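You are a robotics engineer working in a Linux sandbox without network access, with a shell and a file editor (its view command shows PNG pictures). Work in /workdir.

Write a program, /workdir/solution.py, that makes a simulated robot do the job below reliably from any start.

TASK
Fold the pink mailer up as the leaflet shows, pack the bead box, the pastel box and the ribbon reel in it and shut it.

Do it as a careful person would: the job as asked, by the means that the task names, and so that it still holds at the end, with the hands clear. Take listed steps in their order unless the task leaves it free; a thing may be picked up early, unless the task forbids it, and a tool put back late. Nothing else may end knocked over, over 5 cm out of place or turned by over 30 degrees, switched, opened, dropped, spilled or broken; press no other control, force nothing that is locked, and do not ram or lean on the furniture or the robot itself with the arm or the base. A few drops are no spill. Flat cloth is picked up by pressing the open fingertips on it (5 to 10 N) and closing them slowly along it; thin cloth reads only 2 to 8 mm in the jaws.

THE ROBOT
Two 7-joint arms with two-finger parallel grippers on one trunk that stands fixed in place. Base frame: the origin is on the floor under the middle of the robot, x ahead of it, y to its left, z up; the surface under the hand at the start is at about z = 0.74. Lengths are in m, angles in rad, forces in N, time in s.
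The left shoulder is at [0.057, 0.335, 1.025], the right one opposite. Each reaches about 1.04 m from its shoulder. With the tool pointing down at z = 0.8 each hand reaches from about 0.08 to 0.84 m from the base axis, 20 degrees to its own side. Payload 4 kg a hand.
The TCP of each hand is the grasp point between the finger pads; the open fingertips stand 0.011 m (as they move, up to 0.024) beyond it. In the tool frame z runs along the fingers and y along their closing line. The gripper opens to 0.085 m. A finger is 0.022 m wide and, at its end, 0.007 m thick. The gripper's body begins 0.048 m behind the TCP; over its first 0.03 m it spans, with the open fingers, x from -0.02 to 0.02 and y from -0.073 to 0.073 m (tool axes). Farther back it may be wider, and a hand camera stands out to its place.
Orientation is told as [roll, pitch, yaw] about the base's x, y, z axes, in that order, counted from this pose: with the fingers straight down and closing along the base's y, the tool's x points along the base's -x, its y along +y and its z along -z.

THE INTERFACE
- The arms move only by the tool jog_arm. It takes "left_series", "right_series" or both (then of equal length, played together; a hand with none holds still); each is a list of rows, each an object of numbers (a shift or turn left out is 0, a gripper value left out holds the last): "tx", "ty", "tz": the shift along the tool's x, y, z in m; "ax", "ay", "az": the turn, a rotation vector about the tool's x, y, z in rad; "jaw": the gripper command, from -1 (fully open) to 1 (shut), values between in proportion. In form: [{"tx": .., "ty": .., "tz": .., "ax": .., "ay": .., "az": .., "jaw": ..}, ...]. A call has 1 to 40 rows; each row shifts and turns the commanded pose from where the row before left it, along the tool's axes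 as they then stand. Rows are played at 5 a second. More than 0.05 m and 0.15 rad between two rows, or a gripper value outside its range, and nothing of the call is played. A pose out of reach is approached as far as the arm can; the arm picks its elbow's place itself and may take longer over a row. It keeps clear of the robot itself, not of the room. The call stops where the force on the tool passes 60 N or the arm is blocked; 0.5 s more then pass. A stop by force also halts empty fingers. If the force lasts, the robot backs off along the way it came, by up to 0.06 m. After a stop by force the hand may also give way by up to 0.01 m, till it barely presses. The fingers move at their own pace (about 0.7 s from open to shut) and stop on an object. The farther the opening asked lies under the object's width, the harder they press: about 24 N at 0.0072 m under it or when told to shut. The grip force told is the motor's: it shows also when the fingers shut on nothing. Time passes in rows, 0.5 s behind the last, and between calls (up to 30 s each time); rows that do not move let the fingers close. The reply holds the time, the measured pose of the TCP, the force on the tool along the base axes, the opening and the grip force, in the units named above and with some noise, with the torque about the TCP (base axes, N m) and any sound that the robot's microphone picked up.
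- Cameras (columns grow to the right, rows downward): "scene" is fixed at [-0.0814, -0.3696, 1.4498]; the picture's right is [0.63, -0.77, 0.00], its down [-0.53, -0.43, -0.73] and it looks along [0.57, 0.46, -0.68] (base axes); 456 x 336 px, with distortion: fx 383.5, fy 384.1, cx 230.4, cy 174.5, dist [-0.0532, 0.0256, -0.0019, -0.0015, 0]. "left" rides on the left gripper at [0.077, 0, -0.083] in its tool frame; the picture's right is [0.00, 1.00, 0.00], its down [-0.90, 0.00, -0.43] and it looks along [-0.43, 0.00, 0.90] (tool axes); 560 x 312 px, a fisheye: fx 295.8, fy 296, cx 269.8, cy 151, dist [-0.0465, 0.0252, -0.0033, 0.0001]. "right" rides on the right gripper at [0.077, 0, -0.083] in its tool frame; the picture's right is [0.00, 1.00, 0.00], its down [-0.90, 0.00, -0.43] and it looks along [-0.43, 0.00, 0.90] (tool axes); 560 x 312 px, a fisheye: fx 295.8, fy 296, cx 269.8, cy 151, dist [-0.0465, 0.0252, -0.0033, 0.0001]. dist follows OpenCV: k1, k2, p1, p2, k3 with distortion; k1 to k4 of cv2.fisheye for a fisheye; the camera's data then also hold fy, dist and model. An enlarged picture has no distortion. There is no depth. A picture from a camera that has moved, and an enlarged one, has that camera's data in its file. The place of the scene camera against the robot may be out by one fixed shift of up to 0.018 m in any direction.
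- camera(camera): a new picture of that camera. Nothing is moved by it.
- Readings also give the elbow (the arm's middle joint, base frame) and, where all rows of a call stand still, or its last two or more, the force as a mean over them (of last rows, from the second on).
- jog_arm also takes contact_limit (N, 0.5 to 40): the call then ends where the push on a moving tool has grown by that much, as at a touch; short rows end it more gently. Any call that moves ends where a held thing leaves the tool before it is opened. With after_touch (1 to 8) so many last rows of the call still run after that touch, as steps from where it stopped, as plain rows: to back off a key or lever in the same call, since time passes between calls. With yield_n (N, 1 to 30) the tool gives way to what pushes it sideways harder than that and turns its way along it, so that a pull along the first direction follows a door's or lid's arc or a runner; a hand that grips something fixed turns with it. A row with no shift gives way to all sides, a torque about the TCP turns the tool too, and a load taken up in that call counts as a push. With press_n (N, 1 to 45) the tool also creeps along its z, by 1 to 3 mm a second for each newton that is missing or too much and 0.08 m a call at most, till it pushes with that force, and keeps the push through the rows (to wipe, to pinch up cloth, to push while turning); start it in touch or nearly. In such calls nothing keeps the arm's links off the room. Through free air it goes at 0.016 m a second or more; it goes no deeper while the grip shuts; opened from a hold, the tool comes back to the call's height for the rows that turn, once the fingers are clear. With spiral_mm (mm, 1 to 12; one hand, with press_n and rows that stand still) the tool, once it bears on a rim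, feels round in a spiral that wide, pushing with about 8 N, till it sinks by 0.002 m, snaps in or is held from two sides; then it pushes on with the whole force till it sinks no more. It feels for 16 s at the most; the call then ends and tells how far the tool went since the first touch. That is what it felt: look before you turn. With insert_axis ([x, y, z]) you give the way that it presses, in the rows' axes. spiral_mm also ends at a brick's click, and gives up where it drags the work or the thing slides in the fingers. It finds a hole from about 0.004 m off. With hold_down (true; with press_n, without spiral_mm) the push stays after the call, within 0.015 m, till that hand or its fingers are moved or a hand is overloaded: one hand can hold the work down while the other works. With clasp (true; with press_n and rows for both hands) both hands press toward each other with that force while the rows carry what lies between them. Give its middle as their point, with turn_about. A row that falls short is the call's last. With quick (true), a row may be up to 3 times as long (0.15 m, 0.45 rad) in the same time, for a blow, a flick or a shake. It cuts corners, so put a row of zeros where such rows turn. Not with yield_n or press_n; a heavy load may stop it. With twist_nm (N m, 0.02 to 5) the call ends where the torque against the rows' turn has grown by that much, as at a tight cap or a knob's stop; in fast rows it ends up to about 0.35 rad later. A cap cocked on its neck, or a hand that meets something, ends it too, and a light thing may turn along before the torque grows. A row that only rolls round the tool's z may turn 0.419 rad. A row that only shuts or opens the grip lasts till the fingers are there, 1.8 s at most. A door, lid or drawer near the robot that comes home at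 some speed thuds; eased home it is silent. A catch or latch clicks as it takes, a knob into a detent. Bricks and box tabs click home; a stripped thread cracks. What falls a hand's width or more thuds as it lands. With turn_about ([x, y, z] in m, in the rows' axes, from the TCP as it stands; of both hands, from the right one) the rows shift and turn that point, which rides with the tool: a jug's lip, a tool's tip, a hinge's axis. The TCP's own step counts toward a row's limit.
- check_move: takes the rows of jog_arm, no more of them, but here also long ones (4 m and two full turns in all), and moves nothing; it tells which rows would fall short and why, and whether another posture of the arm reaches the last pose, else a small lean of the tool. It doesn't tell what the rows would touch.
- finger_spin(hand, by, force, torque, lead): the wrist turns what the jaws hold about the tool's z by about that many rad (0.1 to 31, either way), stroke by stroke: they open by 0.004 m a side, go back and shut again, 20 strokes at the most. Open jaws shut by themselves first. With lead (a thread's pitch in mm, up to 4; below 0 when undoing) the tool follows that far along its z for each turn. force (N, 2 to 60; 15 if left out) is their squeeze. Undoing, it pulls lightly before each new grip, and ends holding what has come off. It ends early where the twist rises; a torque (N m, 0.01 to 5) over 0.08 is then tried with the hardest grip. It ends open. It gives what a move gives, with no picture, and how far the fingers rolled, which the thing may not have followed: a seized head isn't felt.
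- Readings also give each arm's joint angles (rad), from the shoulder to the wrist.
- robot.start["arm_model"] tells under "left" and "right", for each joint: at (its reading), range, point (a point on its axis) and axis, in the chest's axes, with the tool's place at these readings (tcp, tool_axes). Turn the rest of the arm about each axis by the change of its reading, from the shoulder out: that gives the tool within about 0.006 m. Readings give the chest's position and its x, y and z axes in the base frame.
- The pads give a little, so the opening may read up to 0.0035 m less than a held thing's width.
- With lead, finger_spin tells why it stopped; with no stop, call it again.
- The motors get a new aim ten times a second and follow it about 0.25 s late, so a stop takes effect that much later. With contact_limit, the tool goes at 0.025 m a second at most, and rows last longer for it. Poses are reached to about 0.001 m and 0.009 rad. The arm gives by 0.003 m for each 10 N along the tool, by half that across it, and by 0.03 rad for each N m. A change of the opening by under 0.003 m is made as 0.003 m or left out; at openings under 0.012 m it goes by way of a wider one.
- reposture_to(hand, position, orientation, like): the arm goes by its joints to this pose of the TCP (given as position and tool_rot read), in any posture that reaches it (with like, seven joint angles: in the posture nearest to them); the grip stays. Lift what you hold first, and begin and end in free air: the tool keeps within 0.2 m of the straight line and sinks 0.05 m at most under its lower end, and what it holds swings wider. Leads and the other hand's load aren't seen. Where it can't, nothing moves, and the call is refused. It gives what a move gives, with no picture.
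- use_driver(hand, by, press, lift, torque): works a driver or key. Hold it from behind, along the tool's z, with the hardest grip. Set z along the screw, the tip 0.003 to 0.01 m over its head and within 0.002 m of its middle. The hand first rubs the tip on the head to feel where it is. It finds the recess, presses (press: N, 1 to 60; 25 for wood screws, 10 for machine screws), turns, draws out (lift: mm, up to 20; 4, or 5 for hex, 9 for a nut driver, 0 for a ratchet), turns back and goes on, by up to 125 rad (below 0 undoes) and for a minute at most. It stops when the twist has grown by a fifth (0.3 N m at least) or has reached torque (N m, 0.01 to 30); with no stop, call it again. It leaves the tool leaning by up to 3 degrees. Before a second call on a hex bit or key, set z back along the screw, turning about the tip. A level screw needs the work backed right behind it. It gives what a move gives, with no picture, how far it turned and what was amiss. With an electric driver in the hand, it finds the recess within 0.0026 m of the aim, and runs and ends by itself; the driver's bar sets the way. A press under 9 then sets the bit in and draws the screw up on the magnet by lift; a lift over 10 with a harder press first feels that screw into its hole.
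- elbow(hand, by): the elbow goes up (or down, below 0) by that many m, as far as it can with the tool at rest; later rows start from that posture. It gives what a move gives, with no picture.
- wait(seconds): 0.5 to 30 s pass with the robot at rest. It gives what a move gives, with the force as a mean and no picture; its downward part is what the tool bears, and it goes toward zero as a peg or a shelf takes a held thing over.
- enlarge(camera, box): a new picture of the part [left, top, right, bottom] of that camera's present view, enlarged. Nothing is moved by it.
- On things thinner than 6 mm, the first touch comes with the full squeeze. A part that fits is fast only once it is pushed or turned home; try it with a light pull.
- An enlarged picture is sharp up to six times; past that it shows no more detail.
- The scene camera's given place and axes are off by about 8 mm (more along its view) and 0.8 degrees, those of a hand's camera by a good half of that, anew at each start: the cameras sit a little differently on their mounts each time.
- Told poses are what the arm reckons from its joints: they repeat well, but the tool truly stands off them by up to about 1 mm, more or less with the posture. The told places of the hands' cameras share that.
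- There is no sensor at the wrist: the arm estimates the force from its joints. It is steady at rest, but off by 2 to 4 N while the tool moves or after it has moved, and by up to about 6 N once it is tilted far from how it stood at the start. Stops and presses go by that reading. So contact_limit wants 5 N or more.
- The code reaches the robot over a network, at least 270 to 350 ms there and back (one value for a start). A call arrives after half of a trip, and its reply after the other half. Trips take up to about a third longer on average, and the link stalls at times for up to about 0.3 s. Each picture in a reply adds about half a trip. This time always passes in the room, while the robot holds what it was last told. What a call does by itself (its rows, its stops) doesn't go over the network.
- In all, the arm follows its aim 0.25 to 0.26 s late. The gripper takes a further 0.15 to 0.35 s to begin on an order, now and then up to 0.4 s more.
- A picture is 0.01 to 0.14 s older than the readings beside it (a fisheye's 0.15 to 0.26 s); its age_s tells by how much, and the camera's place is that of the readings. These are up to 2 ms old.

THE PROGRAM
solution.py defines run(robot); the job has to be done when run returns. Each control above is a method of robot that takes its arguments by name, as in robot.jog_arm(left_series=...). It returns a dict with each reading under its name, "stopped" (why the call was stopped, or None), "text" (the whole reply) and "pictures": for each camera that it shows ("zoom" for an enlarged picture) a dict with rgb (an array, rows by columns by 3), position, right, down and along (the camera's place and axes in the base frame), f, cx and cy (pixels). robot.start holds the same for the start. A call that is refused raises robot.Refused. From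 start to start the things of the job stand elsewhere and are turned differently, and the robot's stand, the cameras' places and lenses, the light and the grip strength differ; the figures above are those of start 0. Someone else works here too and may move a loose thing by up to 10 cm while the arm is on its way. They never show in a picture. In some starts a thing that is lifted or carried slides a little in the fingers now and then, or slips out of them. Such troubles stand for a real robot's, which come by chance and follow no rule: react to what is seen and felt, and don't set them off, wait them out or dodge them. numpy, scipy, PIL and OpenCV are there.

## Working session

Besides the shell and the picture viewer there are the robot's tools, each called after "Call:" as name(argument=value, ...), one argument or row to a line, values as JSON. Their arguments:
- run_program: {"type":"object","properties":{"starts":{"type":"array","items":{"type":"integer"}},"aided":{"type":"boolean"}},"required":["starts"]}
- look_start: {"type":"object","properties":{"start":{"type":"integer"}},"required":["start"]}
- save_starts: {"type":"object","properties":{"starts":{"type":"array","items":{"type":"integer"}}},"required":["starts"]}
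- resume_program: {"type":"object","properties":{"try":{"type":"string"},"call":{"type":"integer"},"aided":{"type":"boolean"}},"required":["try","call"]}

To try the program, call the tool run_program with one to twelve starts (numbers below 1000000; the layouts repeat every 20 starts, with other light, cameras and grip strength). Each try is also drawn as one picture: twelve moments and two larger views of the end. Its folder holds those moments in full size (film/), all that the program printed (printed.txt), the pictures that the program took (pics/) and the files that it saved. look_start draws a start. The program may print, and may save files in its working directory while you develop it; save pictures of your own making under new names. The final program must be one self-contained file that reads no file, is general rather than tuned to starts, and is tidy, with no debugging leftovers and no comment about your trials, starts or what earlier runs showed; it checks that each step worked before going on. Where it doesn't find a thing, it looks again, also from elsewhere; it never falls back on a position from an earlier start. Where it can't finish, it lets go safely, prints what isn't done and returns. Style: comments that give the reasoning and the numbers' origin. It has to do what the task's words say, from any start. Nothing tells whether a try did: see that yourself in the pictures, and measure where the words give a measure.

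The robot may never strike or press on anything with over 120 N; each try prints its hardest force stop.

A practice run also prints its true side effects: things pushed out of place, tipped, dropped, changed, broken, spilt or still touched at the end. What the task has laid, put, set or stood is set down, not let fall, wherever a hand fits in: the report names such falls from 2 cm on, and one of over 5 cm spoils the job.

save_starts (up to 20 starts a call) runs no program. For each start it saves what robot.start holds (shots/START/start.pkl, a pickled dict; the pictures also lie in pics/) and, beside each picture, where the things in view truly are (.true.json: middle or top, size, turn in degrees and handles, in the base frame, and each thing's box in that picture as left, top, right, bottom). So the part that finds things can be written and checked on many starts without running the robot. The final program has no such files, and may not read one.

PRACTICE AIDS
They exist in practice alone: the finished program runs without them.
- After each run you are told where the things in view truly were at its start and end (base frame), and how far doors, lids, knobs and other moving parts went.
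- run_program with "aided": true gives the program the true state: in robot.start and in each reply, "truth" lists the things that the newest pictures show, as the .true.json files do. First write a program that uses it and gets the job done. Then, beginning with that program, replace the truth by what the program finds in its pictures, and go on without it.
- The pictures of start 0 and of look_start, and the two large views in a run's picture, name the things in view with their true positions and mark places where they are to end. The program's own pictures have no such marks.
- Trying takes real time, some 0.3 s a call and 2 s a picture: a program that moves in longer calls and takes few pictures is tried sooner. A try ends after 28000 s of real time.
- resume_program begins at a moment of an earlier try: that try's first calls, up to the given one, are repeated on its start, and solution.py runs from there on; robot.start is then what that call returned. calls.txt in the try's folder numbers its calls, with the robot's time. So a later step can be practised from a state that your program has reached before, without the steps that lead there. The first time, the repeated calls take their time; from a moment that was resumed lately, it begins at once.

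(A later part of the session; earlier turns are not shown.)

View /workdir/dev/m1.png

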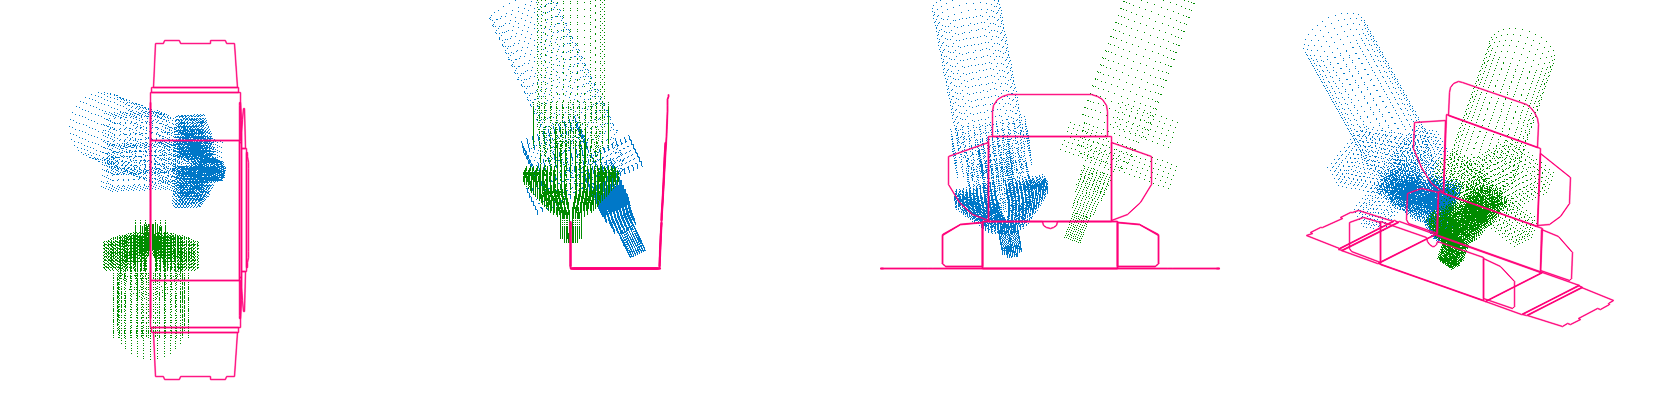

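```bash
cd /workdir; ls; ls dev src runs; cat src/a_base.py
```

```text
dev
pics
runs
shots
solution.py
src
start0
dev:
a.png
b.png
cam.py
chk.py
d1.py
e1.py
e10.py
e2.py
e3.py
e4.py
e5.py
e6.py
e7.py
e8.py
e9.py
geo.py
kin.py
leaf.png
lib0.py
m1.png
scenes0.png
scenes1.png

runs:
002_start19
003_start11
004_start11
005_start11
006_start11
007_start11
008_start11
009_start11
009_start4
010_start11
010_start31
010_start51
010_start71
011_start11
011_start31
012_start11
012_start31
013_start11
013_start21
013_start51
013_start71
014_start11
014_start31
015_start11
015_start31
015_start51
015_start71
016_start11
016_start31
017_start11
018_start11
018_start31
018_start51
018_start71
019_start11
019_start31

src:
a_base.py
import numpy as np
import cv2
from scipy import ndimage, optimize
from scipy.spatial.transform import Rotation

# All lengths in this file are mm and all angles degrees; metres and radians appear only in Arms.
HANDS = ("left", "right")
SIDE = {"left": 1, "right": -1}
OTHER = {"left": "right", "right": "left"}
FINGERS_DOWN = np.diag([-1.0, 1.0, -1.0])


class Trouble(Exception):
    """A step has failed and could not be put right."""


def vec(*parts):
    return np.array(parts, float)


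def sin(a):
    return np.sin(np.radians(a))


def cos(a):
    return np.cos(np.radians(a))


def wrap(a):
    return (a + 180) % 360 - 180


def turned(axis, angle):
    return Rotation.from_rotvec(np.asarray(axis, float) * angle, degrees=True).as_matrix()


def yawed(angle):
    return turned((0, 0, 1), angle)


# ---------------------------------------------------------------------------------------------
# Hand poses
#
# A pose is [x, y, z, yaw, lean_x, lean_y, gap]: the point midway between the fingertips' ends,
# the turn about the fingers, how far the wrist is tipped toward +x and +y, and the opening.
# Yaw is not wrapped, so that going from pose to pose winds the wrist the way it can go.
# At yaw 0 the jaws close along y and the camera is on the robot's side.
# ---------------------------------------------------------------------------------------------

def pose(x, y, z, yaw=0, lean=(0, 0), gap=0):
    return vec(x, y, z, yaw, lean[0], lean[1], gap)


def axes(p):
    return turned((-p[5], p[4], 0), 1) @ yawed(p[3]) @ FINGERS_DOWN


def attitude(tool_axes, near_yaw):
    """Yaw and lean of given tool axes."""
    up = -tool_axes[:, 2]
    lean = up[:2] / max(np.hypot(*up[:2]), 1e-9) * np.degrees(np.arctan2(np.hypot(*up[:2]), up[2]))
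    flat = turned((-lean[1], lean[0], 0), -1) @ tool_axes @ FINGERS_DOWN
    return vec(near_yaw + wrap(np.degrees(np.arctan2(flat[1, 0], flat[0, 0])) - near_yaw), *lean)


def tip_length(gap):
    """The fingers swing on 57 mm links: their ends lie 23.6 mm beyond the TCP when shut, 11 open."""
    return np.sqrt(57.15 ** 2 - (max(gap, 0) / 2 - 6.3) ** 2) - 33.2


def shifted(p, x=0, y=0, z=0, gap=None):
    q = p + vec(x, y, z, 0, 0, 0, 0)
    if gap is not None:
        q[6] = gap
    return q


def withdrawn(p, by, gap=None):
    """The pose drawn back along the fingers."""
    return shifted(p, *(-by * axes(p)[:, 2]), gap=gap)


def swung(p, about, axis, angle):
    """The pose turned about a line."""
    turn = turned(axis, angle)
    return vec(*(about + turn @ (p[:3] - about)), *attitude(turn @ axes(p), p[3]), p[6])


def mirrored(p, side):
    """Steps are written for the left side (side 1) and mirrored for the right (-1)."""
    return p * vec(1, side, 1, side, 1, side, 1)


def with_point(local, at, yaw=0, lean=(0, 0), gap=0):
    """The pose that puts a point of the fingers (tool axes, from between their ends) at a place."""
    p = pose(*at, yaw, lean, gap)
    return shifted(p, *(-axes(p) @ np.asarray(local, float)))


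# The shut fingers' end is 22 x 14 mm; 5.5 mm behind it their backs make it 25 mm thick.
TIP_CORNERS = np.array([(x, s * y, z) for x in (-11, 11) for s in (-1, 1) for y, z in ((7, 0), (12.5, -5.5))])


def touching(point, normal, yaw=0, lean=(0, 0)):
    """The pose in which the shut fingertips just touch a face (normal pointing out) over a point."""
    p = pose(*point, yaw, lean)
    return shifted(p, *(normal * np.max(-TIP_CORNERS @ axes(p).T @ normal)))


def ramp(t, knots, values):
    """Piecewise linear blend of values (numbers or tuples) given at the knots."""
    values = np.asarray(values, float)
    if values.ndim == 1:
        return float(np.interp(t, knots, values))
    return np.array([np.interp(t, knots, column) for column in values.T])


class Arms:
    """Plays poses (base frame) on the robot and keeps its latest readings."""

    def __init__(self, robot):
        self.robot = robot
        self.at = {h: pose(0, 0, 0) for h in HANDS}
        self.force = {}
        self.read(robot.start)
        self.aim = {h: self.at[h].copy() for h in HANDS}

    def read(self, reply):
        self.reply = reply
        for h in HANDS:
            if h + "_position" in reply:
                tool = Rotation.from_euler("xyz", reply[h + "_tool_rot"]).as_matrix() @ FINGERS_DOWN
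                gap = 1000 * reply[h + "_finger_gap"]
                tips = 1000 * np.array(reply[h + "_position"]) + tool[:, 2] * tip_length(gap)
                near = self.aim[h][3] if hasattr(self, "aim") else 0
                self.at[h] = vec(*tips, *attitude(tool, near), gap)
                self.force[h] = np.array(reply[h + "_force"])
        return reply

    @staticmethod
    def tcp(p):
        tool = axes(p)
        return p[:3] - tool[:, 2] * tip_length(p[6]), tool

    def row(self, a, b):
        (p, tool), (q, then) = self.tcp(a), self.tcp(b)
        values = [*(tool.T @ (q - p) / 1000), *Rotation.from_matrix(tool.T @ then).as_rotvec(),
                  np.clip(1 - b[6] / 42.5, -1, 1)]
        return {k: float(v) for k, v in zip(("tx", "ty", "tz", "ax", "ay", "az", "jaw"), values)}

    def pieces(self, a, b, step, turn):
        """Rows needed from a to b. A pure roll may go faster (0.419 rad a row)."""
        d = b - a
        if np.abs(d[[0, 1, 2, 4, 5, 6]]).max() < 1e-6:
            return max(1, int(np.ceil(abs(d[3]) / (2.7 * turn))))
        for n in range(1, 400):
            rows = [self.row(a + d * t, a + d * (t + 1 / n)) for t in (0, 0.5 - 0.5 / n, 1 - 1 / n)]
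            if abs(d[3]) / n < 20 and all(np.linalg.norm([r["tx"], r["ty"], r["tz"]]) * 1000 <= step and
                   np.degrees(np.linalg.norm([r["ax"], r["ay"], r["az"]])) <= turn for r in rows):
                return n
        return n

    def play(self, ways, step=45, turn=8, **options):
        """Moves hands through lists of poses, in step with each other. Returns why it stopped, if so."""
        length = max(len(w) for w in ways.values())
        ways = {h: [self.aim[h]] + list(w) + [w[-1]] * (length - len(w)) for h, w in ways.items()}
        paths = {h: [w[0]] for h, w in ways.items()}
        for i in range(length):
            n = max(self.pieces(w[i], w[i + 1], step, turn) for w in ways.values())
            for h, w in ways.items():
                paths[h] += [w[i] + (w[i + 1] - w[i]) * (k + 1) / n for k in range(n)]
        rows = {h: [self.row(a, b) for a, b in zip(p, p[1:])] for h, p in paths.items()}
        for first in range(0, len(next(iter(rows.values()))), 40):
            reply = self.robot.jog_arm(**{h + "_series": r[first:first + 40] for h, r in rows.items()}, **options)
            for h, path in paths.items():
                self.aim[h] = path[min(first + 40, len(path) - 1)].copy()
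            self.read(reply)
            self.miss = {h: self.at[h][:3] - self.aim[h][:3] for h in paths}
            if reply["stopped"] or "press_n" in options:
                for h in paths:
                    self.settle(h, 1)
            if reply["stopped"]:
                return reply["stopped"]
        return None

    def settle(self, hand, share):
        """Takes the reached pose for the commanded one, which the robot resets at stops and limits."""
        self.aim[hand][:6] += share * (self.at[hand] - self.aim[hand])[:6]

    def travel(self, ways, step=45):
        """A move that ends in free air, where the reached pose shows the true command."""
        for attempt in range(3):
            stopped = self.play(ways, step)
            off = {h: np.linalg.norm(self.at[h][:3] - w[-1][:3]) for h, w in ways.items()}
            for h in ways:
                self.settle(h, 1 if off[h] > 2 else 0.4)
            if stopped and "left the tool" not in stopped:
                raise Trouble("a move was stopped: " + stopped)
            ways = {h: w[-1:] for h, w in ways.items() if off[h] > 2.5}
            if not ways:
                return
        raise Trouble("a pose is out of reach")

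    def feel(self, hand, target, limit=6):
        """Moves toward a pose until something is touched; tells whether that happened."""
        return bool(self.play({hand: [target]}, step=4, contact_limit=limit))

    def press(self, hand, newtons, drift=(0, 0)):
        """Presses straight down and keeps doing so while the other hand works."""
        p = self.aim[hand]
        down = [float(c) for c in axes(p).T @ vec(0, 0, -1)]
        self.play({hand: [shifted(p, drift[0] * k / 3, drift[1] * k / 3) for k in (1, 2, 3)]},
                  press_n=newtons, hold_down=True, insert_axis=down)

    def wait(self, seconds):
        self.read(self.robot.wait(seconds=seconds))

    def picture(self, camera):
        return self.read(self.robot.camera(camera=camera))["pictures"][camera]


# ---------------------------------------------------------------------------------------------
# The mailer
#
# Its frame lies on the table under the middle of the floor panel, x toward the lid, y to the
# left. The outline was measured on overhead pictures of the flat blank. The card is 3 mm thick
# and hinges in its middle plane.
# ---------------------------------------------------------------------------------------------

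CARD = 3.0
WALL_X, LID_X, TUCK_X, END_X = 58.8, 122.0, 236.1, 291.0
EAR_Y, WING_Y, OUTER_Y, TOP_Y, INNER_Y, FLAP_Y = 90.0, 82.0, 93.3, 156.3, 163.1, 222.5
RIM = 66.0


def panel_table():
    """name: (parent, a point of the hinge, its axis, outline in the flat blank)"""
    def both(half):
        return half + [(x, -y) for x, y in half[::-1]]

    def across(half, side):
        return [(x, y * side) for x, y in half + [(-x, y) for x, y in half[::-1]]]

    notch = [(-LID_X + 10 * cos(a), 10 * sin(a)) for a in (90, 60, 30, 0)]
    corner = [(END_X - 22 + 22 * cos(a), 55 + 22 * sin(a)) for a in (90, 67.5, 45, 22.5, 0)]
    ear = [(120.5, 90), (118.5, 119), (104, 144), (66, 144), (62, 140), (61.5, 90)]
    wing = [(124, 82), (131, 103), (148, 121), (172, 135), (209, 135), (228, 82)]
    inner = [(56, INNER_Y), (53, FLAP_Y), (42, FLAP_Y), (41, 226), (21, 226), (20, FLAP_Y)]
    table = {
        "floor": (None, (0, 0), (0, 1, 0), both([(-WALL_X, OUTER_Y), (WALL_X, OUTER_Y)])),
        "front": ("floor", (-WALL_X, 0), (0, 1, 0), both([(-WALL_X, EAR_Y), (-LID_X, EAR_Y)] + notch)),
        "back": ("floor", (WALL_X, 0), (0, -1, 0), both([(WALL_X, EAR_Y), (LID_X, EAR_Y)])),
        "lid": ("back", (LID_X, 0), (0, -1, 0), both([(LID_X, WING_Y), (TUCK_X, WING_Y)])),
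        "tuck": ("lid", (TUCK_X, 0), (0, -1, 0), both([(TUCK_X, 77)] + corner)),
    }
    for name, s in SIDE.items():
        axis = (s, 0, 0)
        table[name + " front ear"] = ("front", (0, s * EAR_Y), axis, [(-x, s * y) for x, y in ear])
        table[name + " back ear"] = ("back", (0, s * EAR_Y), axis, [(x, s * y) for x, y in ear])
        table[name + " wing"] = ("lid", (0, s * WING_Y), axis, [(x, s * y) for x, y in wing])
        table[name + " outer"] = ("floor", (0, s * OUTER_Y), axis, across([(60, OUTER_Y), (60, TOP_Y)], s))
        table[name + " top"] = (name + " outer", (0, s * TOP_Y), axis, across([(58, TOP_Y), (58, INNER_Y)], s))
        table[name + " inner"] = (name + " top", (0, s * INNER_Y), axis, across(inner, s))
    return table


PANELS = panel_table()


def panel_places(folds):
    """Turn and shift of each panel, from the flat blank to the mailer folded by these angles."""
    places = {}
    for name, (parent, point, axis, _) in PANELS.items():
        turn, shift = places[parent] if parent else (np.eye(3), np.zeros(3))
        hinge, fold = vec(*point, CARD / 2), turned(axis, folds.get(name, 0))
        places[name] = (turn @ fold, turn @ (hinge - fold @ hinge) + shift)
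    return places


def outer_face(name, x, y, folds):
    """Where a point of the blank's underside is once folded, and the way that face then looks."""
    turn, shift = panel_places(folds)[name]
    return turn @ vec(x, y, 0) + shift, -turn[:, 2]


class Mailer:
    """Where the mailer is taken to stand and how far it is folded."""

    def __init__(self, x, y, yaw, table):
        self.x, self.y, self.yaw, self.table = x, y, yaw, table
        self.folds = {}

    def point(self, points):
        return np.asarray(points, float) @ yawed(self.yaw).T + (self.x, self.y, self.table)

    def base(self, p, side=1):
        """A pose in the mailer's frame as one in the base frame."""
        p = mirrored(p, side)
        return vec(*self.point(p[:3]), p[3] + self.yaw, *(yawed(self.yaw)[:2, :2] @ p[4:6]), p[6])

    def local(self, p, side=1):
        back = yawed(-self.yaw)
        return mirrored(vec(*(back @ (p[:3] - (self.x, self.y, self.table))), p[3] - self.yaw,
                            *(back[:2, :2] @ p[4:6]), p[6]), side)
```

```bash
cd /workdir; cat dev/chk.py; cat dev/kin.py; cat dev/cam.py
```

```text
# local geometry checker
import sys,numpy as np,cv2
sys.path.insert(0,'/workdir/dev'); sys.path.insert(0,'/workdir/src')
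from a_base import *
import kin
from scipy.spatial import cKDTree
np.set_printoptions(precision=1,suppress=True,linewidth=170)
def boxpts(x0,x1,y0,y1,s0,s1,d=5):
    g=lambda a,b:np.linspace(a,b,max(2,int(abs(b-a)/d)+2))
    X,Y,S=np.meshgrid(g(x0,x1),g(y0,y1),g(s0,s1),indexing='ij')
    m=np.zeros(X.shape,bool); m[[0,-1]]=1; m[:,[0,-1]]=1; m[:,:,[0,-1]]=1
    return np.c_[X[m],Y[m],-S[m]]
_c={}
def hull(gap):
    gap=round(max(gap,0))
    if gap in _c: return _c[gap]
    g=gap/2; P=[]; back=23.6-tip_length(gap)
    for s in (1,-1):
        P+= [boxpts(-11,11,s*g,s*(g+7),0,5.5,3),boxpts(-11,11,s*g,s*(g+12.5),5.5,35,3)]
        for t in np.arange(35,100-back,3.):
            w=np.interp(t,[35,45,88-back,105-back],[g+12.5,g+27,63+10*g/42.5,55+10*g/42.5]); x=np.interp(t,[40,41,60,61],[11,15,15,18])
            P.append(boxpts(-x,x,s*np.interp(t,[35,45,71-back],[g,g+2,8]),s*w,t,t+.1,5))
    tipn=sum(len(p) for p in P[:2])
    o=-back
    P+=[boxpts(-20,20,-40,40,71.6+o,125+o,7),boxpts(-56,0,-20,20,108+o,146+o,7),boxpts(0,97,-18,18,108+o,140+o,7),boxpts(0,78,-50,50,160+o,195+o,8)]
    a=np.arange(0,360,12.)
    for t in np.arange(112,380,10.): r=np.interp(t,[112,125,150,160],[30,37,37,45]); P.append(np.c_[r*cos(a),r*sin(a),np.full(len(a),-t-o)])
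    _c[gap]=np.vstack(P); return _c[gap]
def cloud(p): return hull(p[6])@axes(p).T+p[:3]
def segd(P,poly):
    d=np.full(len(P),1e9); ins=np.zeros(len(P),bool)
    for a,b in zip(poly,np.roll(poly,-1,0)):
        e=b-a
        if e@e<1e-9: continue
        t=np.clip((P-a)@e/(e@e),0,1); d=np.minimum(d,np.linalg.norm(P-a-t[:,None]*e,axis=1))
        if a[1]!=b[1]: ins^=((a[1]>P[:,1])!=(b[1]>P[:,1]))&(P[:,0]<a[0]+(P[:,1]-a[1])*e[0]/e[1])
    return np.where(ins,0,d),ins,d
def clear(p,folds,skip_tip=0,thr=12):
    H=hull(p[6]); C=cloud(p)[-H[:,2]>=skip_tip]; S=-H[-H[:,2]>=skip_tip,2]; out={}
    for n,(T,s) in panel_places(folds).items():
        L=(C-s)@T; m=np.abs(L[:,2]-1.5)<thr+2
        if not m.any(): continue
        d,ins,e=segd(L[m,:2],np.array(PANELS[n][3],float)); dz=np.abs(L[m,2]-1.5)-1.5
        D=np.where(ins,dz,np.hypot(d,np.maximum(dz,0))); i=D.argmin()
        if D[i]<thr: out[n]=(round(D[i]),round(S[m][i]))
    out['z']=round(C[S>30][:,2].min())
    return out
def hands(p,q): return round(cKDTree(cloud(p)).query(cloud(q))[0].min())
def render(items,folds,name,size=420,ctr=(20,0,80),sc=0.75):
    ims=[]
    for az,el in ((-90,89.9),(-90,0),(180,0),(-140,25)):
        f=-vec(cos(az)*cos(el),sin(az)*cos(el),sin(el)); r=np.cross(f,(0,0,1)); r/=np.linalg.norm(r); u=np.cross(r,f)
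        pr=lambda P:np.c_[size/2+sc*(P-ctr)@r,size/2-sc*(P-ctr)@u].astype(np.int32)
        im=np.full((size,size,3),255,np.uint8)
        for p,col in zip(items,((200,120,0),(0,140,0),(0,0,0))):
            for x,y in pr(cloud(p)):
                if 0<=x<size and 0<=y<size: im[y,x]=col
        for n,(T,s) in panel_places(folds).items():
            cv2.polylines(im,[pr(np.c_[np.array(PANELS[n][3]),np.full(len(PANELS[n][3]),1.5)]@T.T+s)],True,(120,0,255),1,cv2.LINE_AA)
        ims.append(im)
    im=np.hstack(ims)
    if name: cv2.imwrite(name,im)
    return im
class Fake:
    """kinematic stand-in: tracks rows with IK, reports reach and clearances"""
    class Refused(Exception): pass
    def __init__(s,floor=743.,verbose=True):
        s.q={h:kin.Q0[h].copy() for h in HANDS}; s.T={h:kin.fk(h,s.q[h])[:2] for h in HANDS}; s.gap={h:85. for h in HANDS}
        s.clock=0; s.n=0; s.stop_z=floor; s.verbose=verbose; s.start=s.rep(); s.tag=''
    def rep(s,stopped=None):
        r=dict(clock=s.clock,stopped=stopped,text='',pictures={})
        for h in HANDS:
            p,R=s.T[h]; r[h+'_position']=list(p); r[h+'_tool_rot']=list(Rotation.from_matrix(R@FINGERS_DOWN).as_euler('xyz')); r[h+'_force']=[0,0,0]; r[h+'_torque']=[0,0,0]
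            r[h+'_finger_gap']=s.gap[h]/1000; r[h+'_joint angles']=list(s.q[h]); r[h+'_gripper_force']=0
        return r
    def P(s,h):
        p,R=s.T[h]; return vec(*(p*1000+R[:,2]*tip_length(s.gap[h])),*attitude(R,0),s.gap[h])
    def wait(s,seconds): s.clock+=seconds; return s.rep()
    def camera(s,camera): r=s.rep(); r['pictures']={camera:None}; return r
    def jog_arm(s,left_series=None,right_series=None,**kw):
        ser={h:x for h,x in (('left',left_series),('right',right_series)) if x}; n=len(next(iter(ser.values()))); assert n<=40
        s.n+=1; worst={h:0 for h in ser}; hh=999; zz=999; tr=999; stopped=None; sh=999; j7=0
        for i in range(n):
            for h,x in ser.items():
                r=x[i]; t=vec(*[r.get(k,0) for k in('tx','ty','tz')]); w=vec(*[r.get(k,0) for k in('ax','ay','az')])
                assert np.linalg.norm(t)<=.05 and (np.linalg.norm(w)<=.15 or (np.linalg.norm(t)<1e-6 and abs(w[2])<=.419)),(r,s.tag)
                p,R=s.T[h]; s.T[h]=(p+R@t,R@kin.rv(w)); s.gap[h]=42.5*(1-r['jaw']) if 'jaw' in r else s.gap[h]
                s.q[h],e,er=kin.ik(h,*s.T[h],s.q[h],it=12,null=0.2); worst[h]=max(worst[h],e*1000,er*300)
                W=(s.T[h][0]-.3095*s.T[h][1][:,2])*1000; sh=min(sh,np.linalg.norm(W-(58,335*SIDE[h],1025))); j7=max(j7,abs(s.q[h][6]))
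                C=cloud(s.P(h)); zz=min(zz,C[-hull(s.gap[h])[:,2]>30,2].min()-740); tr=min(tr,np.hypot(C[:,0],C[:,1]).min())
                if 'contact_limit' in kw and C[:,2].min()<s.stop_z and (R@t)[2]<-.001: stopped='touch as was asked'
            if i%2==0 or i==n-1: hh=min(hh,hands(s.P('left'),s.P('right')))
            s.clock+=.2
            if stopped: break
        s.clock+=.9
        flags=[f'IK {h} {worst[h]:.0f}' for h in ser if worst[h]>1]+[f'hands {hh}']*(hh<60)+[f'low {zz:.0f}']*(zz<25)+[f'trunk {tr:.0f}']*(tr<130)+[f'shoulder {sh:.0f}']*(sh<270)+[f'j7 {j7:.2f}']*(j7>2.9)
        if flags and s.verbose: print(f'  call {s.n} {s.tag}:',', '.join(flags))
        return s.rep(stopped)
import numpy as np, pickle
from scipy.spatial.transform import Rotation as Rot
AM=pickle.load(open('/workdir/shots/0/start.pkl','rb'))['arm_model']
CH=np.array([0,0,1.025])
def rv(w):
    t=np.linalg.norm(w)
    if t<1e-12: return np.eye(3)
    k=w/t; K=np.array([[0,-k[2],k[1]],[k[2],0,-k[0]],[-k[1],k[0],0]])
    return np.eye(3)+np.sin(t)*K+(1-np.cos(t))*K@K
def fk(h,q):
    m=AM[h]; R=np.eye(3); t=np.zeros(3); P=[];A=[]
    for i in range(7):
        p=np.array(m['point'][i]); a=np.array(m['axis'][i]); a=a/np.linalg.norm(a)
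        P.append(R@p+t+CH); A.append(R@a)
        Ri=rv(a*(q[i]-m['at'][i])); t=t+R@(p-Ri@p); R=R@Ri
    return R@np.array(m['tcp'])+t+CH, R@np.array(m['tool_axes']).T, np.array(P), np.array(A)
LO={h:np.array(AM[h]['range'])[:,0] for h in AM}; HI={h:np.array(AM[h]['range'])[:,1] for h in AM}
Q0={h:np.array(AM[h]['at']) for h in AM}
def ik(h,p,R,q,it=30,null=0.05):
    q=q.copy()
    for k in range(it):
        t,Rt,P,A=fk(h,q)
        e=np.r_[p-t,0.3*Rot.from_matrix(R@Rt.T).as_rotvec()]
        J=np.vstack([np.cross(A,t-P).T,0.3*A.T])
        Ji=J.T@np.linalg.inv(J@J.T+1e-5*np.eye(6))
        g=np.zeros(7)
        g+=np.maximum(0,LO[h]+0.3-q)*3-np.maximum(0,q-HI[h]+0.3)*3
        g[:3]+=0.3*(Q0[h]-q)[:3]
        dq=Ji@e+(np.eye(7)-Ji@J)@g*null*(k<it-5)
        dq*=min(1,0.3/np.abs(dq).max().clip(1e-9))
        q=np.clip(q+dq,LO[h],HI[h])
    t,Rt,P,A=fk(h,q)
    return q,np.linalg.norm(p-t),Rot.from_matrix(R@Rt.T).magnitude()
if __name__=='__main__':
    for h in AM:
        t,R,P,A=fk(h,Q0[h]); print(t,R,P)
        print(np.linalg.norm(P[3]-P[1]),np.linalg.norm(P[5]-P[3]),np.linalg.norm(t-P[5]))
import numpy as np, cv2
def project(pic, P):
    P=np.asarray(P,float); sh=P.shape[:-1]; P=P.reshape(-1,3)-pic['position']
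    x,y,z=P@pic['right'],P@pic['down'],P@pic['along']
    m=pic.get('model'); d=pic.get('dist')
    if m=='fisheye':
        r=np.hypot(x,y); t=np.arctan2(r,z); td=t*(1+d[0]*t**2+d[1]*t**4+d[2]*t**6+d[3]*t**8); s=td/np.maximum(r,1e-12); u,v=x*s,y*s
    else:
        u,v=x/z,y/z
        if d is not None and m=='radial':
            r2=u*u+v*v; k=1+d[0]*r2+d[1]*r2**2+d[4]*r2**3
            u,v=u*k+2*d[2]*u*v+d[3]*(r2+2*u*u), v*k+d[2]*(r2+2*v*v)+2*d[3]*u*v
    return np.stack([pic['f']*u+pic['cx'],pic.get('fy',pic['f'])*v+pic['cy']],-1).reshape(sh+(2,))
def ortho(pic,o,ex,ey,xr,yr,s):
    X,Y=np.meshgrid(np.arange(xr[0],xr[1],1/s),np.arange(yr[1],yr[0],-1/s))
    uv=project(pic,o+(X[...,None]*ex+Y[...,None]*ey)/1000).astype(np.float32)
    return cv2.remap(pic['rgb'][:,:,::-1].copy(),uv[...,0],uv[...,1],cv2.INTER_CUBIC)
def grid(im,xr,yr,s,d=20,col=(255,255,0)):
    o=im.copy()
    for x in range(int(np.ceil(xr[0]/d))*d,int(xr[1]),d):
        u=int((x-xr[0])*s); cv2.line(o,(u,0),(u,im.shape[0]),col,1); cv2.putText(im,str(x),(u+1,10),0,0.35,(0,0,255)); cv2.putText(o,str(x),(u+1,10),0,0.35,(0,0,255))
    for y in range(int(np.ceil(yr[0]/d))*d,int(yr[1]),d):
        v=int((yr[1]-y)*s); cv2.line(o,(0,v),(im.shape[1],v),col,1); cv2.putText(im,str(y),(1,v-1),0,0.35,(0,0,255)); cv2.putText(o,str(y),(1,v-1),0,0.35,(0,0,255))
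    return cv2.addWeighted(im,0.7,o,0.3,0)
```

View /workdir/start0/pics/000_scene.png

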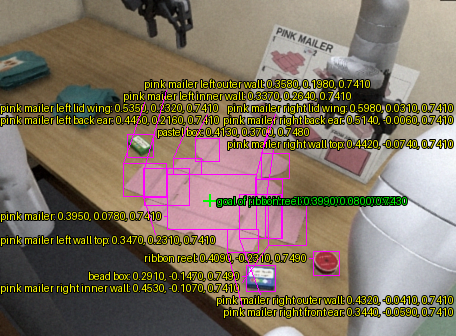

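```bash
cd /workdir; cat dev/lib0.py; echo ------; cat dev/e9.py; echo ------; cat dev/e7.py; echo -----; cat dev/e10.py
```

```text
import numpy as np, cv2, pickle, os, time
START=int(os.getcwd().split('start')[-1].split('_')[0]) if 'start' in os.getcwd() else 0
VAR=START//20
from scipy.spatial.transform import Rotation as Rot
np.set_printoptions(precision=4, suppress=True, linewidth=160)
R0 = np.diag([-1.0, 1.0, -1.0])
D = np.pi/180
def V(*a): return np.array(a, float)
def unit(v): v=np.asarray(v,float); return v/np.linalg.norm(v)
def rot(axis, ang): return Rot.from_rotvec(unit(axis)*ang).as_matrix()
def rz(a): return rot([0,0,1],a)
def frame(z, y):
    z=unit(z); y=unit(np.asarray(y,float)-z*np.dot(y,z)); return np.column_stack([np.cross(y,z),y,z])
def tiplen(gap):
    # fingertip beyond TCP
    return 0.0236-0.0126*(gap/0.085)**2.6
def jaw_of(gap): return float(np.clip(1-2*gap/0.085,-1,1))
class Bot:
    def __init__(s, robot):
        s.r=robot; s.truth={}; s.jaw={}
        s.take(robot.start); s.cp=dict(s.p); s.cR=dict(s.R); s.err={}
        for h in ('left','right'): s.jaw[h]=jaw_of(s.gap[h]) if s.gap[h]>0.002 else 1.0
    def take(s, r):
        s.last=r
        if 'left_position' in r:
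            s.p={h:np.array(r[h+'_position']) for h in ('left','right')}
            s.R={h:Rot.from_euler('xyz',r[h+'_tool_rot']).as_matrix()@R0 for h in ('left','right')}
            s.f={h:np.array(r[h+'_force']) for h in ('left','right')}
            s.gap={h:r[h+'_finger_gap'] for h in ('left','right')}
            s.q={h:np.array(r[h+'_joint angles']) for h in ('left','right')}
        s.seen=set()
        for t in r.get('truth') or []:
            s.truth[t['name']]=t; s.seen.add(t['name'])
        return r
    def rows(s, h, way, n):
        p,R=s.cp[h],s.cR[h]; out=[]
        for (p1,R1,j),k in zip(way,n):
            w=Rot.from_matrix(R.T@R1).as_rotvec(); d=(p1-p)/k
            for i in range(k):
                t=R.T@d
                row=dict(tx=t[0],ty=t[1],tz=t[2],ax=w[0]/k,ay=w[1]/k,az=w[2]/k)
                if j is not None: row['jaw']=j
                out.append({a:float(b) for a,b in row.items()})
                R=R@Rot.from_rotvec(w/k).as_matrix()
            p=p1
        return out
    def move(s, ways, step=0.04, turn=0.13, free=False, **kw):
        ways={h:[(np.asarray(w[0],float),w[1],w[2] if len(w)>2 else None) for w in way] for h,way in ways.items()}
        m=max(len(w) for w in ways.values()); n=[1]*m
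        for h,way in ways.items():
            way+= [way[-1]]*(m-len(way))
            p,R=s.cp[h],s.cR[h]
            for i,(p1,R1,j) in enumerate(way):
                n[i]=max(n[i],int(np.ceil(np.linalg.norm(p1-p)/step)),int(np.ceil(Rot.from_matrix(R.T@R1).magnitude()/turn))); p,R=p1,R1
        rows={h:s.rows(h,way,n) for h,way in ways.items()}
        for i in range(0,sum(n),40):
            r=s.take(s.r.jog_arm(**{h+'_series':x[i:i+40] for h,x in rows.items()},**kw))
            if r['stopped']:
                if 'as was asked' not in r['stopped']: print('  stopped:',r['stopped'][:170])
                break
        s.err={h:s.p[h]-way[-1][0] for h,way in ways.items()}
        for h,way in ways.items():
            s.cp[h],s.cR[h]=way[-1][0],way[-1][1]
            k=1 if r['stopped'] or 'press_n' in kw else 0.4 if free else 0
            s.cp[h]=s.cp[h]+k*(s.p[h]-s.cp[h]); s.cR[h]=Rot.from_rotvec(k*Rot.from_matrix(s.R[h]@s.cR[h].T).as_rotvec()).as_matrix()@s.cR[h]
        return r
    def press(s,h,n,down=True):
        kw=dict(insert_axis=[float(x) for x in s.cR[h].T@V(0,0,-1)]) if down else {}
        r=s.take(s.r.jog_arm(**{h+'_series':[{}]*3},press_n=n,hold_down=True,**kw)); s.cp[h]=s.p[h].copy(); return r
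    def mailer(s):
        m=s.truth['pink mailer']; a=(m['yaw']+90)*D
        return np.array([m['centre'][0],m['centre'][1],0.74]), rz(a)
    def angles(s):
        m=s.truth['pink mailer']
        ab=lambda n:''.join(w[0] for w in n[12:].split()).upper() if n!='pink mailer lid' else 'LID'
        return f"M {m['centre'][0]*1000:.0f},{m['centre'][1]*1000:.0f},{m['centre'][2]*1000-741:.0f} y{m['yaw']+90:.0f} t{m['tilt']} | "+' '.join(f"{ab(n)}{t['now']:.1f}" for n,t in sorted(s.truth.items()) if 'now' in t and n in s.seen and 'mailer' in n and abs(t['now'])>0.4)
    def log(s, tag, h):
        print(f"{tag} t={s.last.get('clock')} err {np.round(s.err.get(h,0)*1000,1)} fL {s.f['left']} fR {s.f['right']} | {s.angles()}")
------
def run(robot):
    b=Bot(robot)
    c,M=b.mailer()
    W=lambda x,y,z: c+M@V(x,y,z)/1000
    Z=V(0,0,1)
    mode,k,gap=[('side',5.5,0),('side',8,0),('back',6.5,0),('side',8,0.085)][VAR]
    j=jaw_of(gap); TL=tiplen(gap)
    E,d,L=V(-122,30 if gap==0 else 0,0),V(1,0,0),63.2
    def tl(x,z,tilt=0):
        zz=d*np.sin(tilt*D)-Z*np.cos(tilt*D)
        if mode=='back': R=M@frame(zz,-d); lead=V(0,-0.007,TL)
        else: R=M@frame(zz,V(0,1,0)); lead=V(-0.011,0,TL)
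        return (W(*(E+d*x+Z*z))-R@lead,R,j)
    h='left'
    Rr=M@frame(V(-0.45,0,-0.9),V(0,-1,0)); Rr0=M@rz(-90*D)@R0
    tr=lambda p,R=Rr:(p-R[:,2]*0.011,R,-1)
    b.move({'right':[tr(W(60,-100,150),Rr0),tr(W(0,10,60)),tr(W(0,10,16))],'left':[tl(-40,150),tl(-6,60),tl(-6,8)]},free=True); print(b.err)
    b.move({'right':[tr(W(0,10,-10))]},step=0.003,contact_limit=6);b.press('right',42)
    b.take(robot.camera(camera='right'))
    b.move({h:[tl(-6,-10)]},step=0.003,contact_limit=6)
    z0=(b.p['left'][2]-TL)*1000-740; print(z0)
    b.move({h:[tl(k,z0-0.5)]},step=0.004); b.log('a',h)
    def arc(a): return tl(L-(L-k)*np.cos(a*D),z0+(L-k)*np.sin(a*D),a*0.6)
    b.move({h:[arc(a) for a in (4,8,12,16,20)]},step=0.01); b.log('arc20',h)
    b.move({h:[arc(a) for a in (25,30,35,40)]},step=0.01); b.log('arc40',h)
    b.move({h:[tl(-20,50,10)]},step=0.02); b.log('rel',h)
    n=[25,12,18,35][VAR]
    b.move({'right':[(b.cp['right']+V(0,0,0.02),Rr,-1),tr(W(0,10,12))]}); b.move({'right':[tr(W(0,10,-10))]},step=0.003,contact_limit=6); b.press('right',n); b.log('p','right')
    for dy in (-0.04,0.04):
        b.move({'right':[(b.cp['right']+V(0,dy,0),Rr,-1)]},step=0.008,press_n=n,insert_axis=[float(x) for x in Rr.T@-Z]); b.log('drag','right')
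------
def run(robot):
    b=Bot(robot)
    c,M=b.mailer()
    W=lambda x,y,z: c+M@V(x,y,z)/1000
    Z=V(0,0,1)
    def finger(E,d,x,z,tilt=0):
        F=frame(d*np.sin(tilt*D)-Z*np.cos(tilt*D),-d); R=M@F
        return (W(*(E+d*x+Z*z))-R@V(0,-0.007,0.0236),R,1)
    def side(E,d,x,z,tilt=0):
        R=M@frame(d*np.sin(tilt*D)-Z*np.cos(tilt*D),V(-1,0,0)); s=np.sign(R[:,0]@(M@d))
        return (W(*(E+d*x+Z*z))-R@V(0.011*s,0,0.0236),R,1)
    E,d,L,H=[(V(85,144,0),V(0,-1,0),54,(85,20)),(V(85,144,0),V(0,-1,0),54,(85,70))][VAR]
    Rr=M@frame(V(0,0.7,-0.8),V(0,1,0)); h='left'
    tr=lambda p:(p-Rr[:,2]*0.0236,Rr,1)
    tl=lambda x,z,t=0: finger(E,d,x,z,t)
    ts=lambda x,z,t=0: side(E,d,x,z,t)
    if VAR==1: tl=ts
    b.move({'right':[tr(W(*H,60)),tr(W(*H,14))],'left':[tl(-6,60),tl(-6,8)]},free=True)
    b.move({'right':[tr(W(*H,-10))]},step=0.003,contact_limit=6);b.press('right',25)
    b.take(robot.camera(camera='right'))
    b.move({h:[tl(-6,-10)]},step=0.003,contact_limit=6)
    z0=(b.p['left'][2]-0.0236)*1000-740; print(z0)
    k=3.5
    b.move({h:[tl(k,z0)]},step=0.003); b.log('a',h)
    for a in (15,30,45):
        zz=(L-k)*np.sin(a*D); xx=L-(L-k)*np.cos(a*D)
        b.move({h:[tl(xx,z0+zz,a*0.6)]},step=0.004,turn=0.06); b.log(f'arc {a}',h)
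    b.move({h:[tl(-15,30,25),ts(-15,30,22),ts(-15,9,22)]},step=0.02); b.log('rel',h)
    b.move({h:[ts(10,9.5,22)]},step=0.006); b.log('under',h)
    def push(a,r=35,tilt=22):
        a=a*D; return ts(L-r*np.cos(a)-1.5*np.sin(a),1.5+r*np.sin(a)-1.5*np.cos(a),tilt)
    b.move({h:[push(30),push(45)]},step=0.01)
    if VAR==1:
        b.move({'right':[tr(W(*H,20)),tr(W(85,10,20)),tr(W(85,10,10))]}); b.move({'right':[tr(W(85,10,-10))]},step=0.003,contact_limit=6);b.press('right',25)
    for a in [(60,90,110,130,150,165),(120,120,160,160)][VAR]:
        b.move({h:[push(x) for x in range(40,a,20)]+[push(a)]},step=0.02); b.log(f'in {a}',h)
        b.move({h:[push(x) for x in range(a-20,25,-20)]+[push(20)]},step=0.02); b.log('rel',h)
    b.take(robot.wait(seconds=5)); b.log('wait',h)
-----
def run(robot):
    b=Bot(robot)
    c,M=b.mailer()
    W=lambda x,y,z: c+M@V(x,y,z)/1000
    h='right'
    j,TL=[(1,0.0236),(-1,0.011)][VAR]
    R=M@R0
    b.move({h:[(W(20,0,60+TL*1000),R,j),(W(20,0,10+TL*1000),R,j)]},free=True)
    b.take(robot.camera(camera='right'))
    def lg(t):
        c1,M1=b.mailer(); print(t,'hand',np.round((b.p[h]-p0)*1000,1),'yaw %.1f'%(Rot.from_matrix(b.R[h]@R.T).as_rotvec()[2]/D),'card',np.round((c1+M1@V(.02,0,0)-W(20,0,0))[:2]*1000),'yaw',b.truth['pink mailer']['yaw']+82,'f',b.f[h],'gap',b.gap[h])
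    b.move({h:[(W(20,0,-10+TL*1000),R,j)]},step=0.003,contact_limit=6); p0=b.p[h].copy()
    for n in (6,14):
        b.press(h,n); lg(f'press {n}')
        for d,st in ((V(0,-.02,0),.005),(V(0,-.02,0),.005),(V(0,.04,0),.02),(V(-.02,0,0),.005),(V(-.02,0,0),.005),(V(.04,0,0),.02)):
            b.move({h:[(b.cp[h]+d,b.cR[h],j)]},step=st,press_n=n); lg(str(d))
        if VAR==1:
            for a in (-15,15):
                b.move({h:[(b.cp[h],rz(a*D)@b.cR[h],j)]},turn=0.05,press_n=n); lg(f'turn {a}')
    b.press(h,14)
    for d,st in ((V(0,-.04,0),.005),(V(-.04,0,0),.005)):
        b.move({h:[(b.cp[h]+d,b.cR[h],j)]},step=st); lg('plain '+str(d))
    print(b.last['text'])
```

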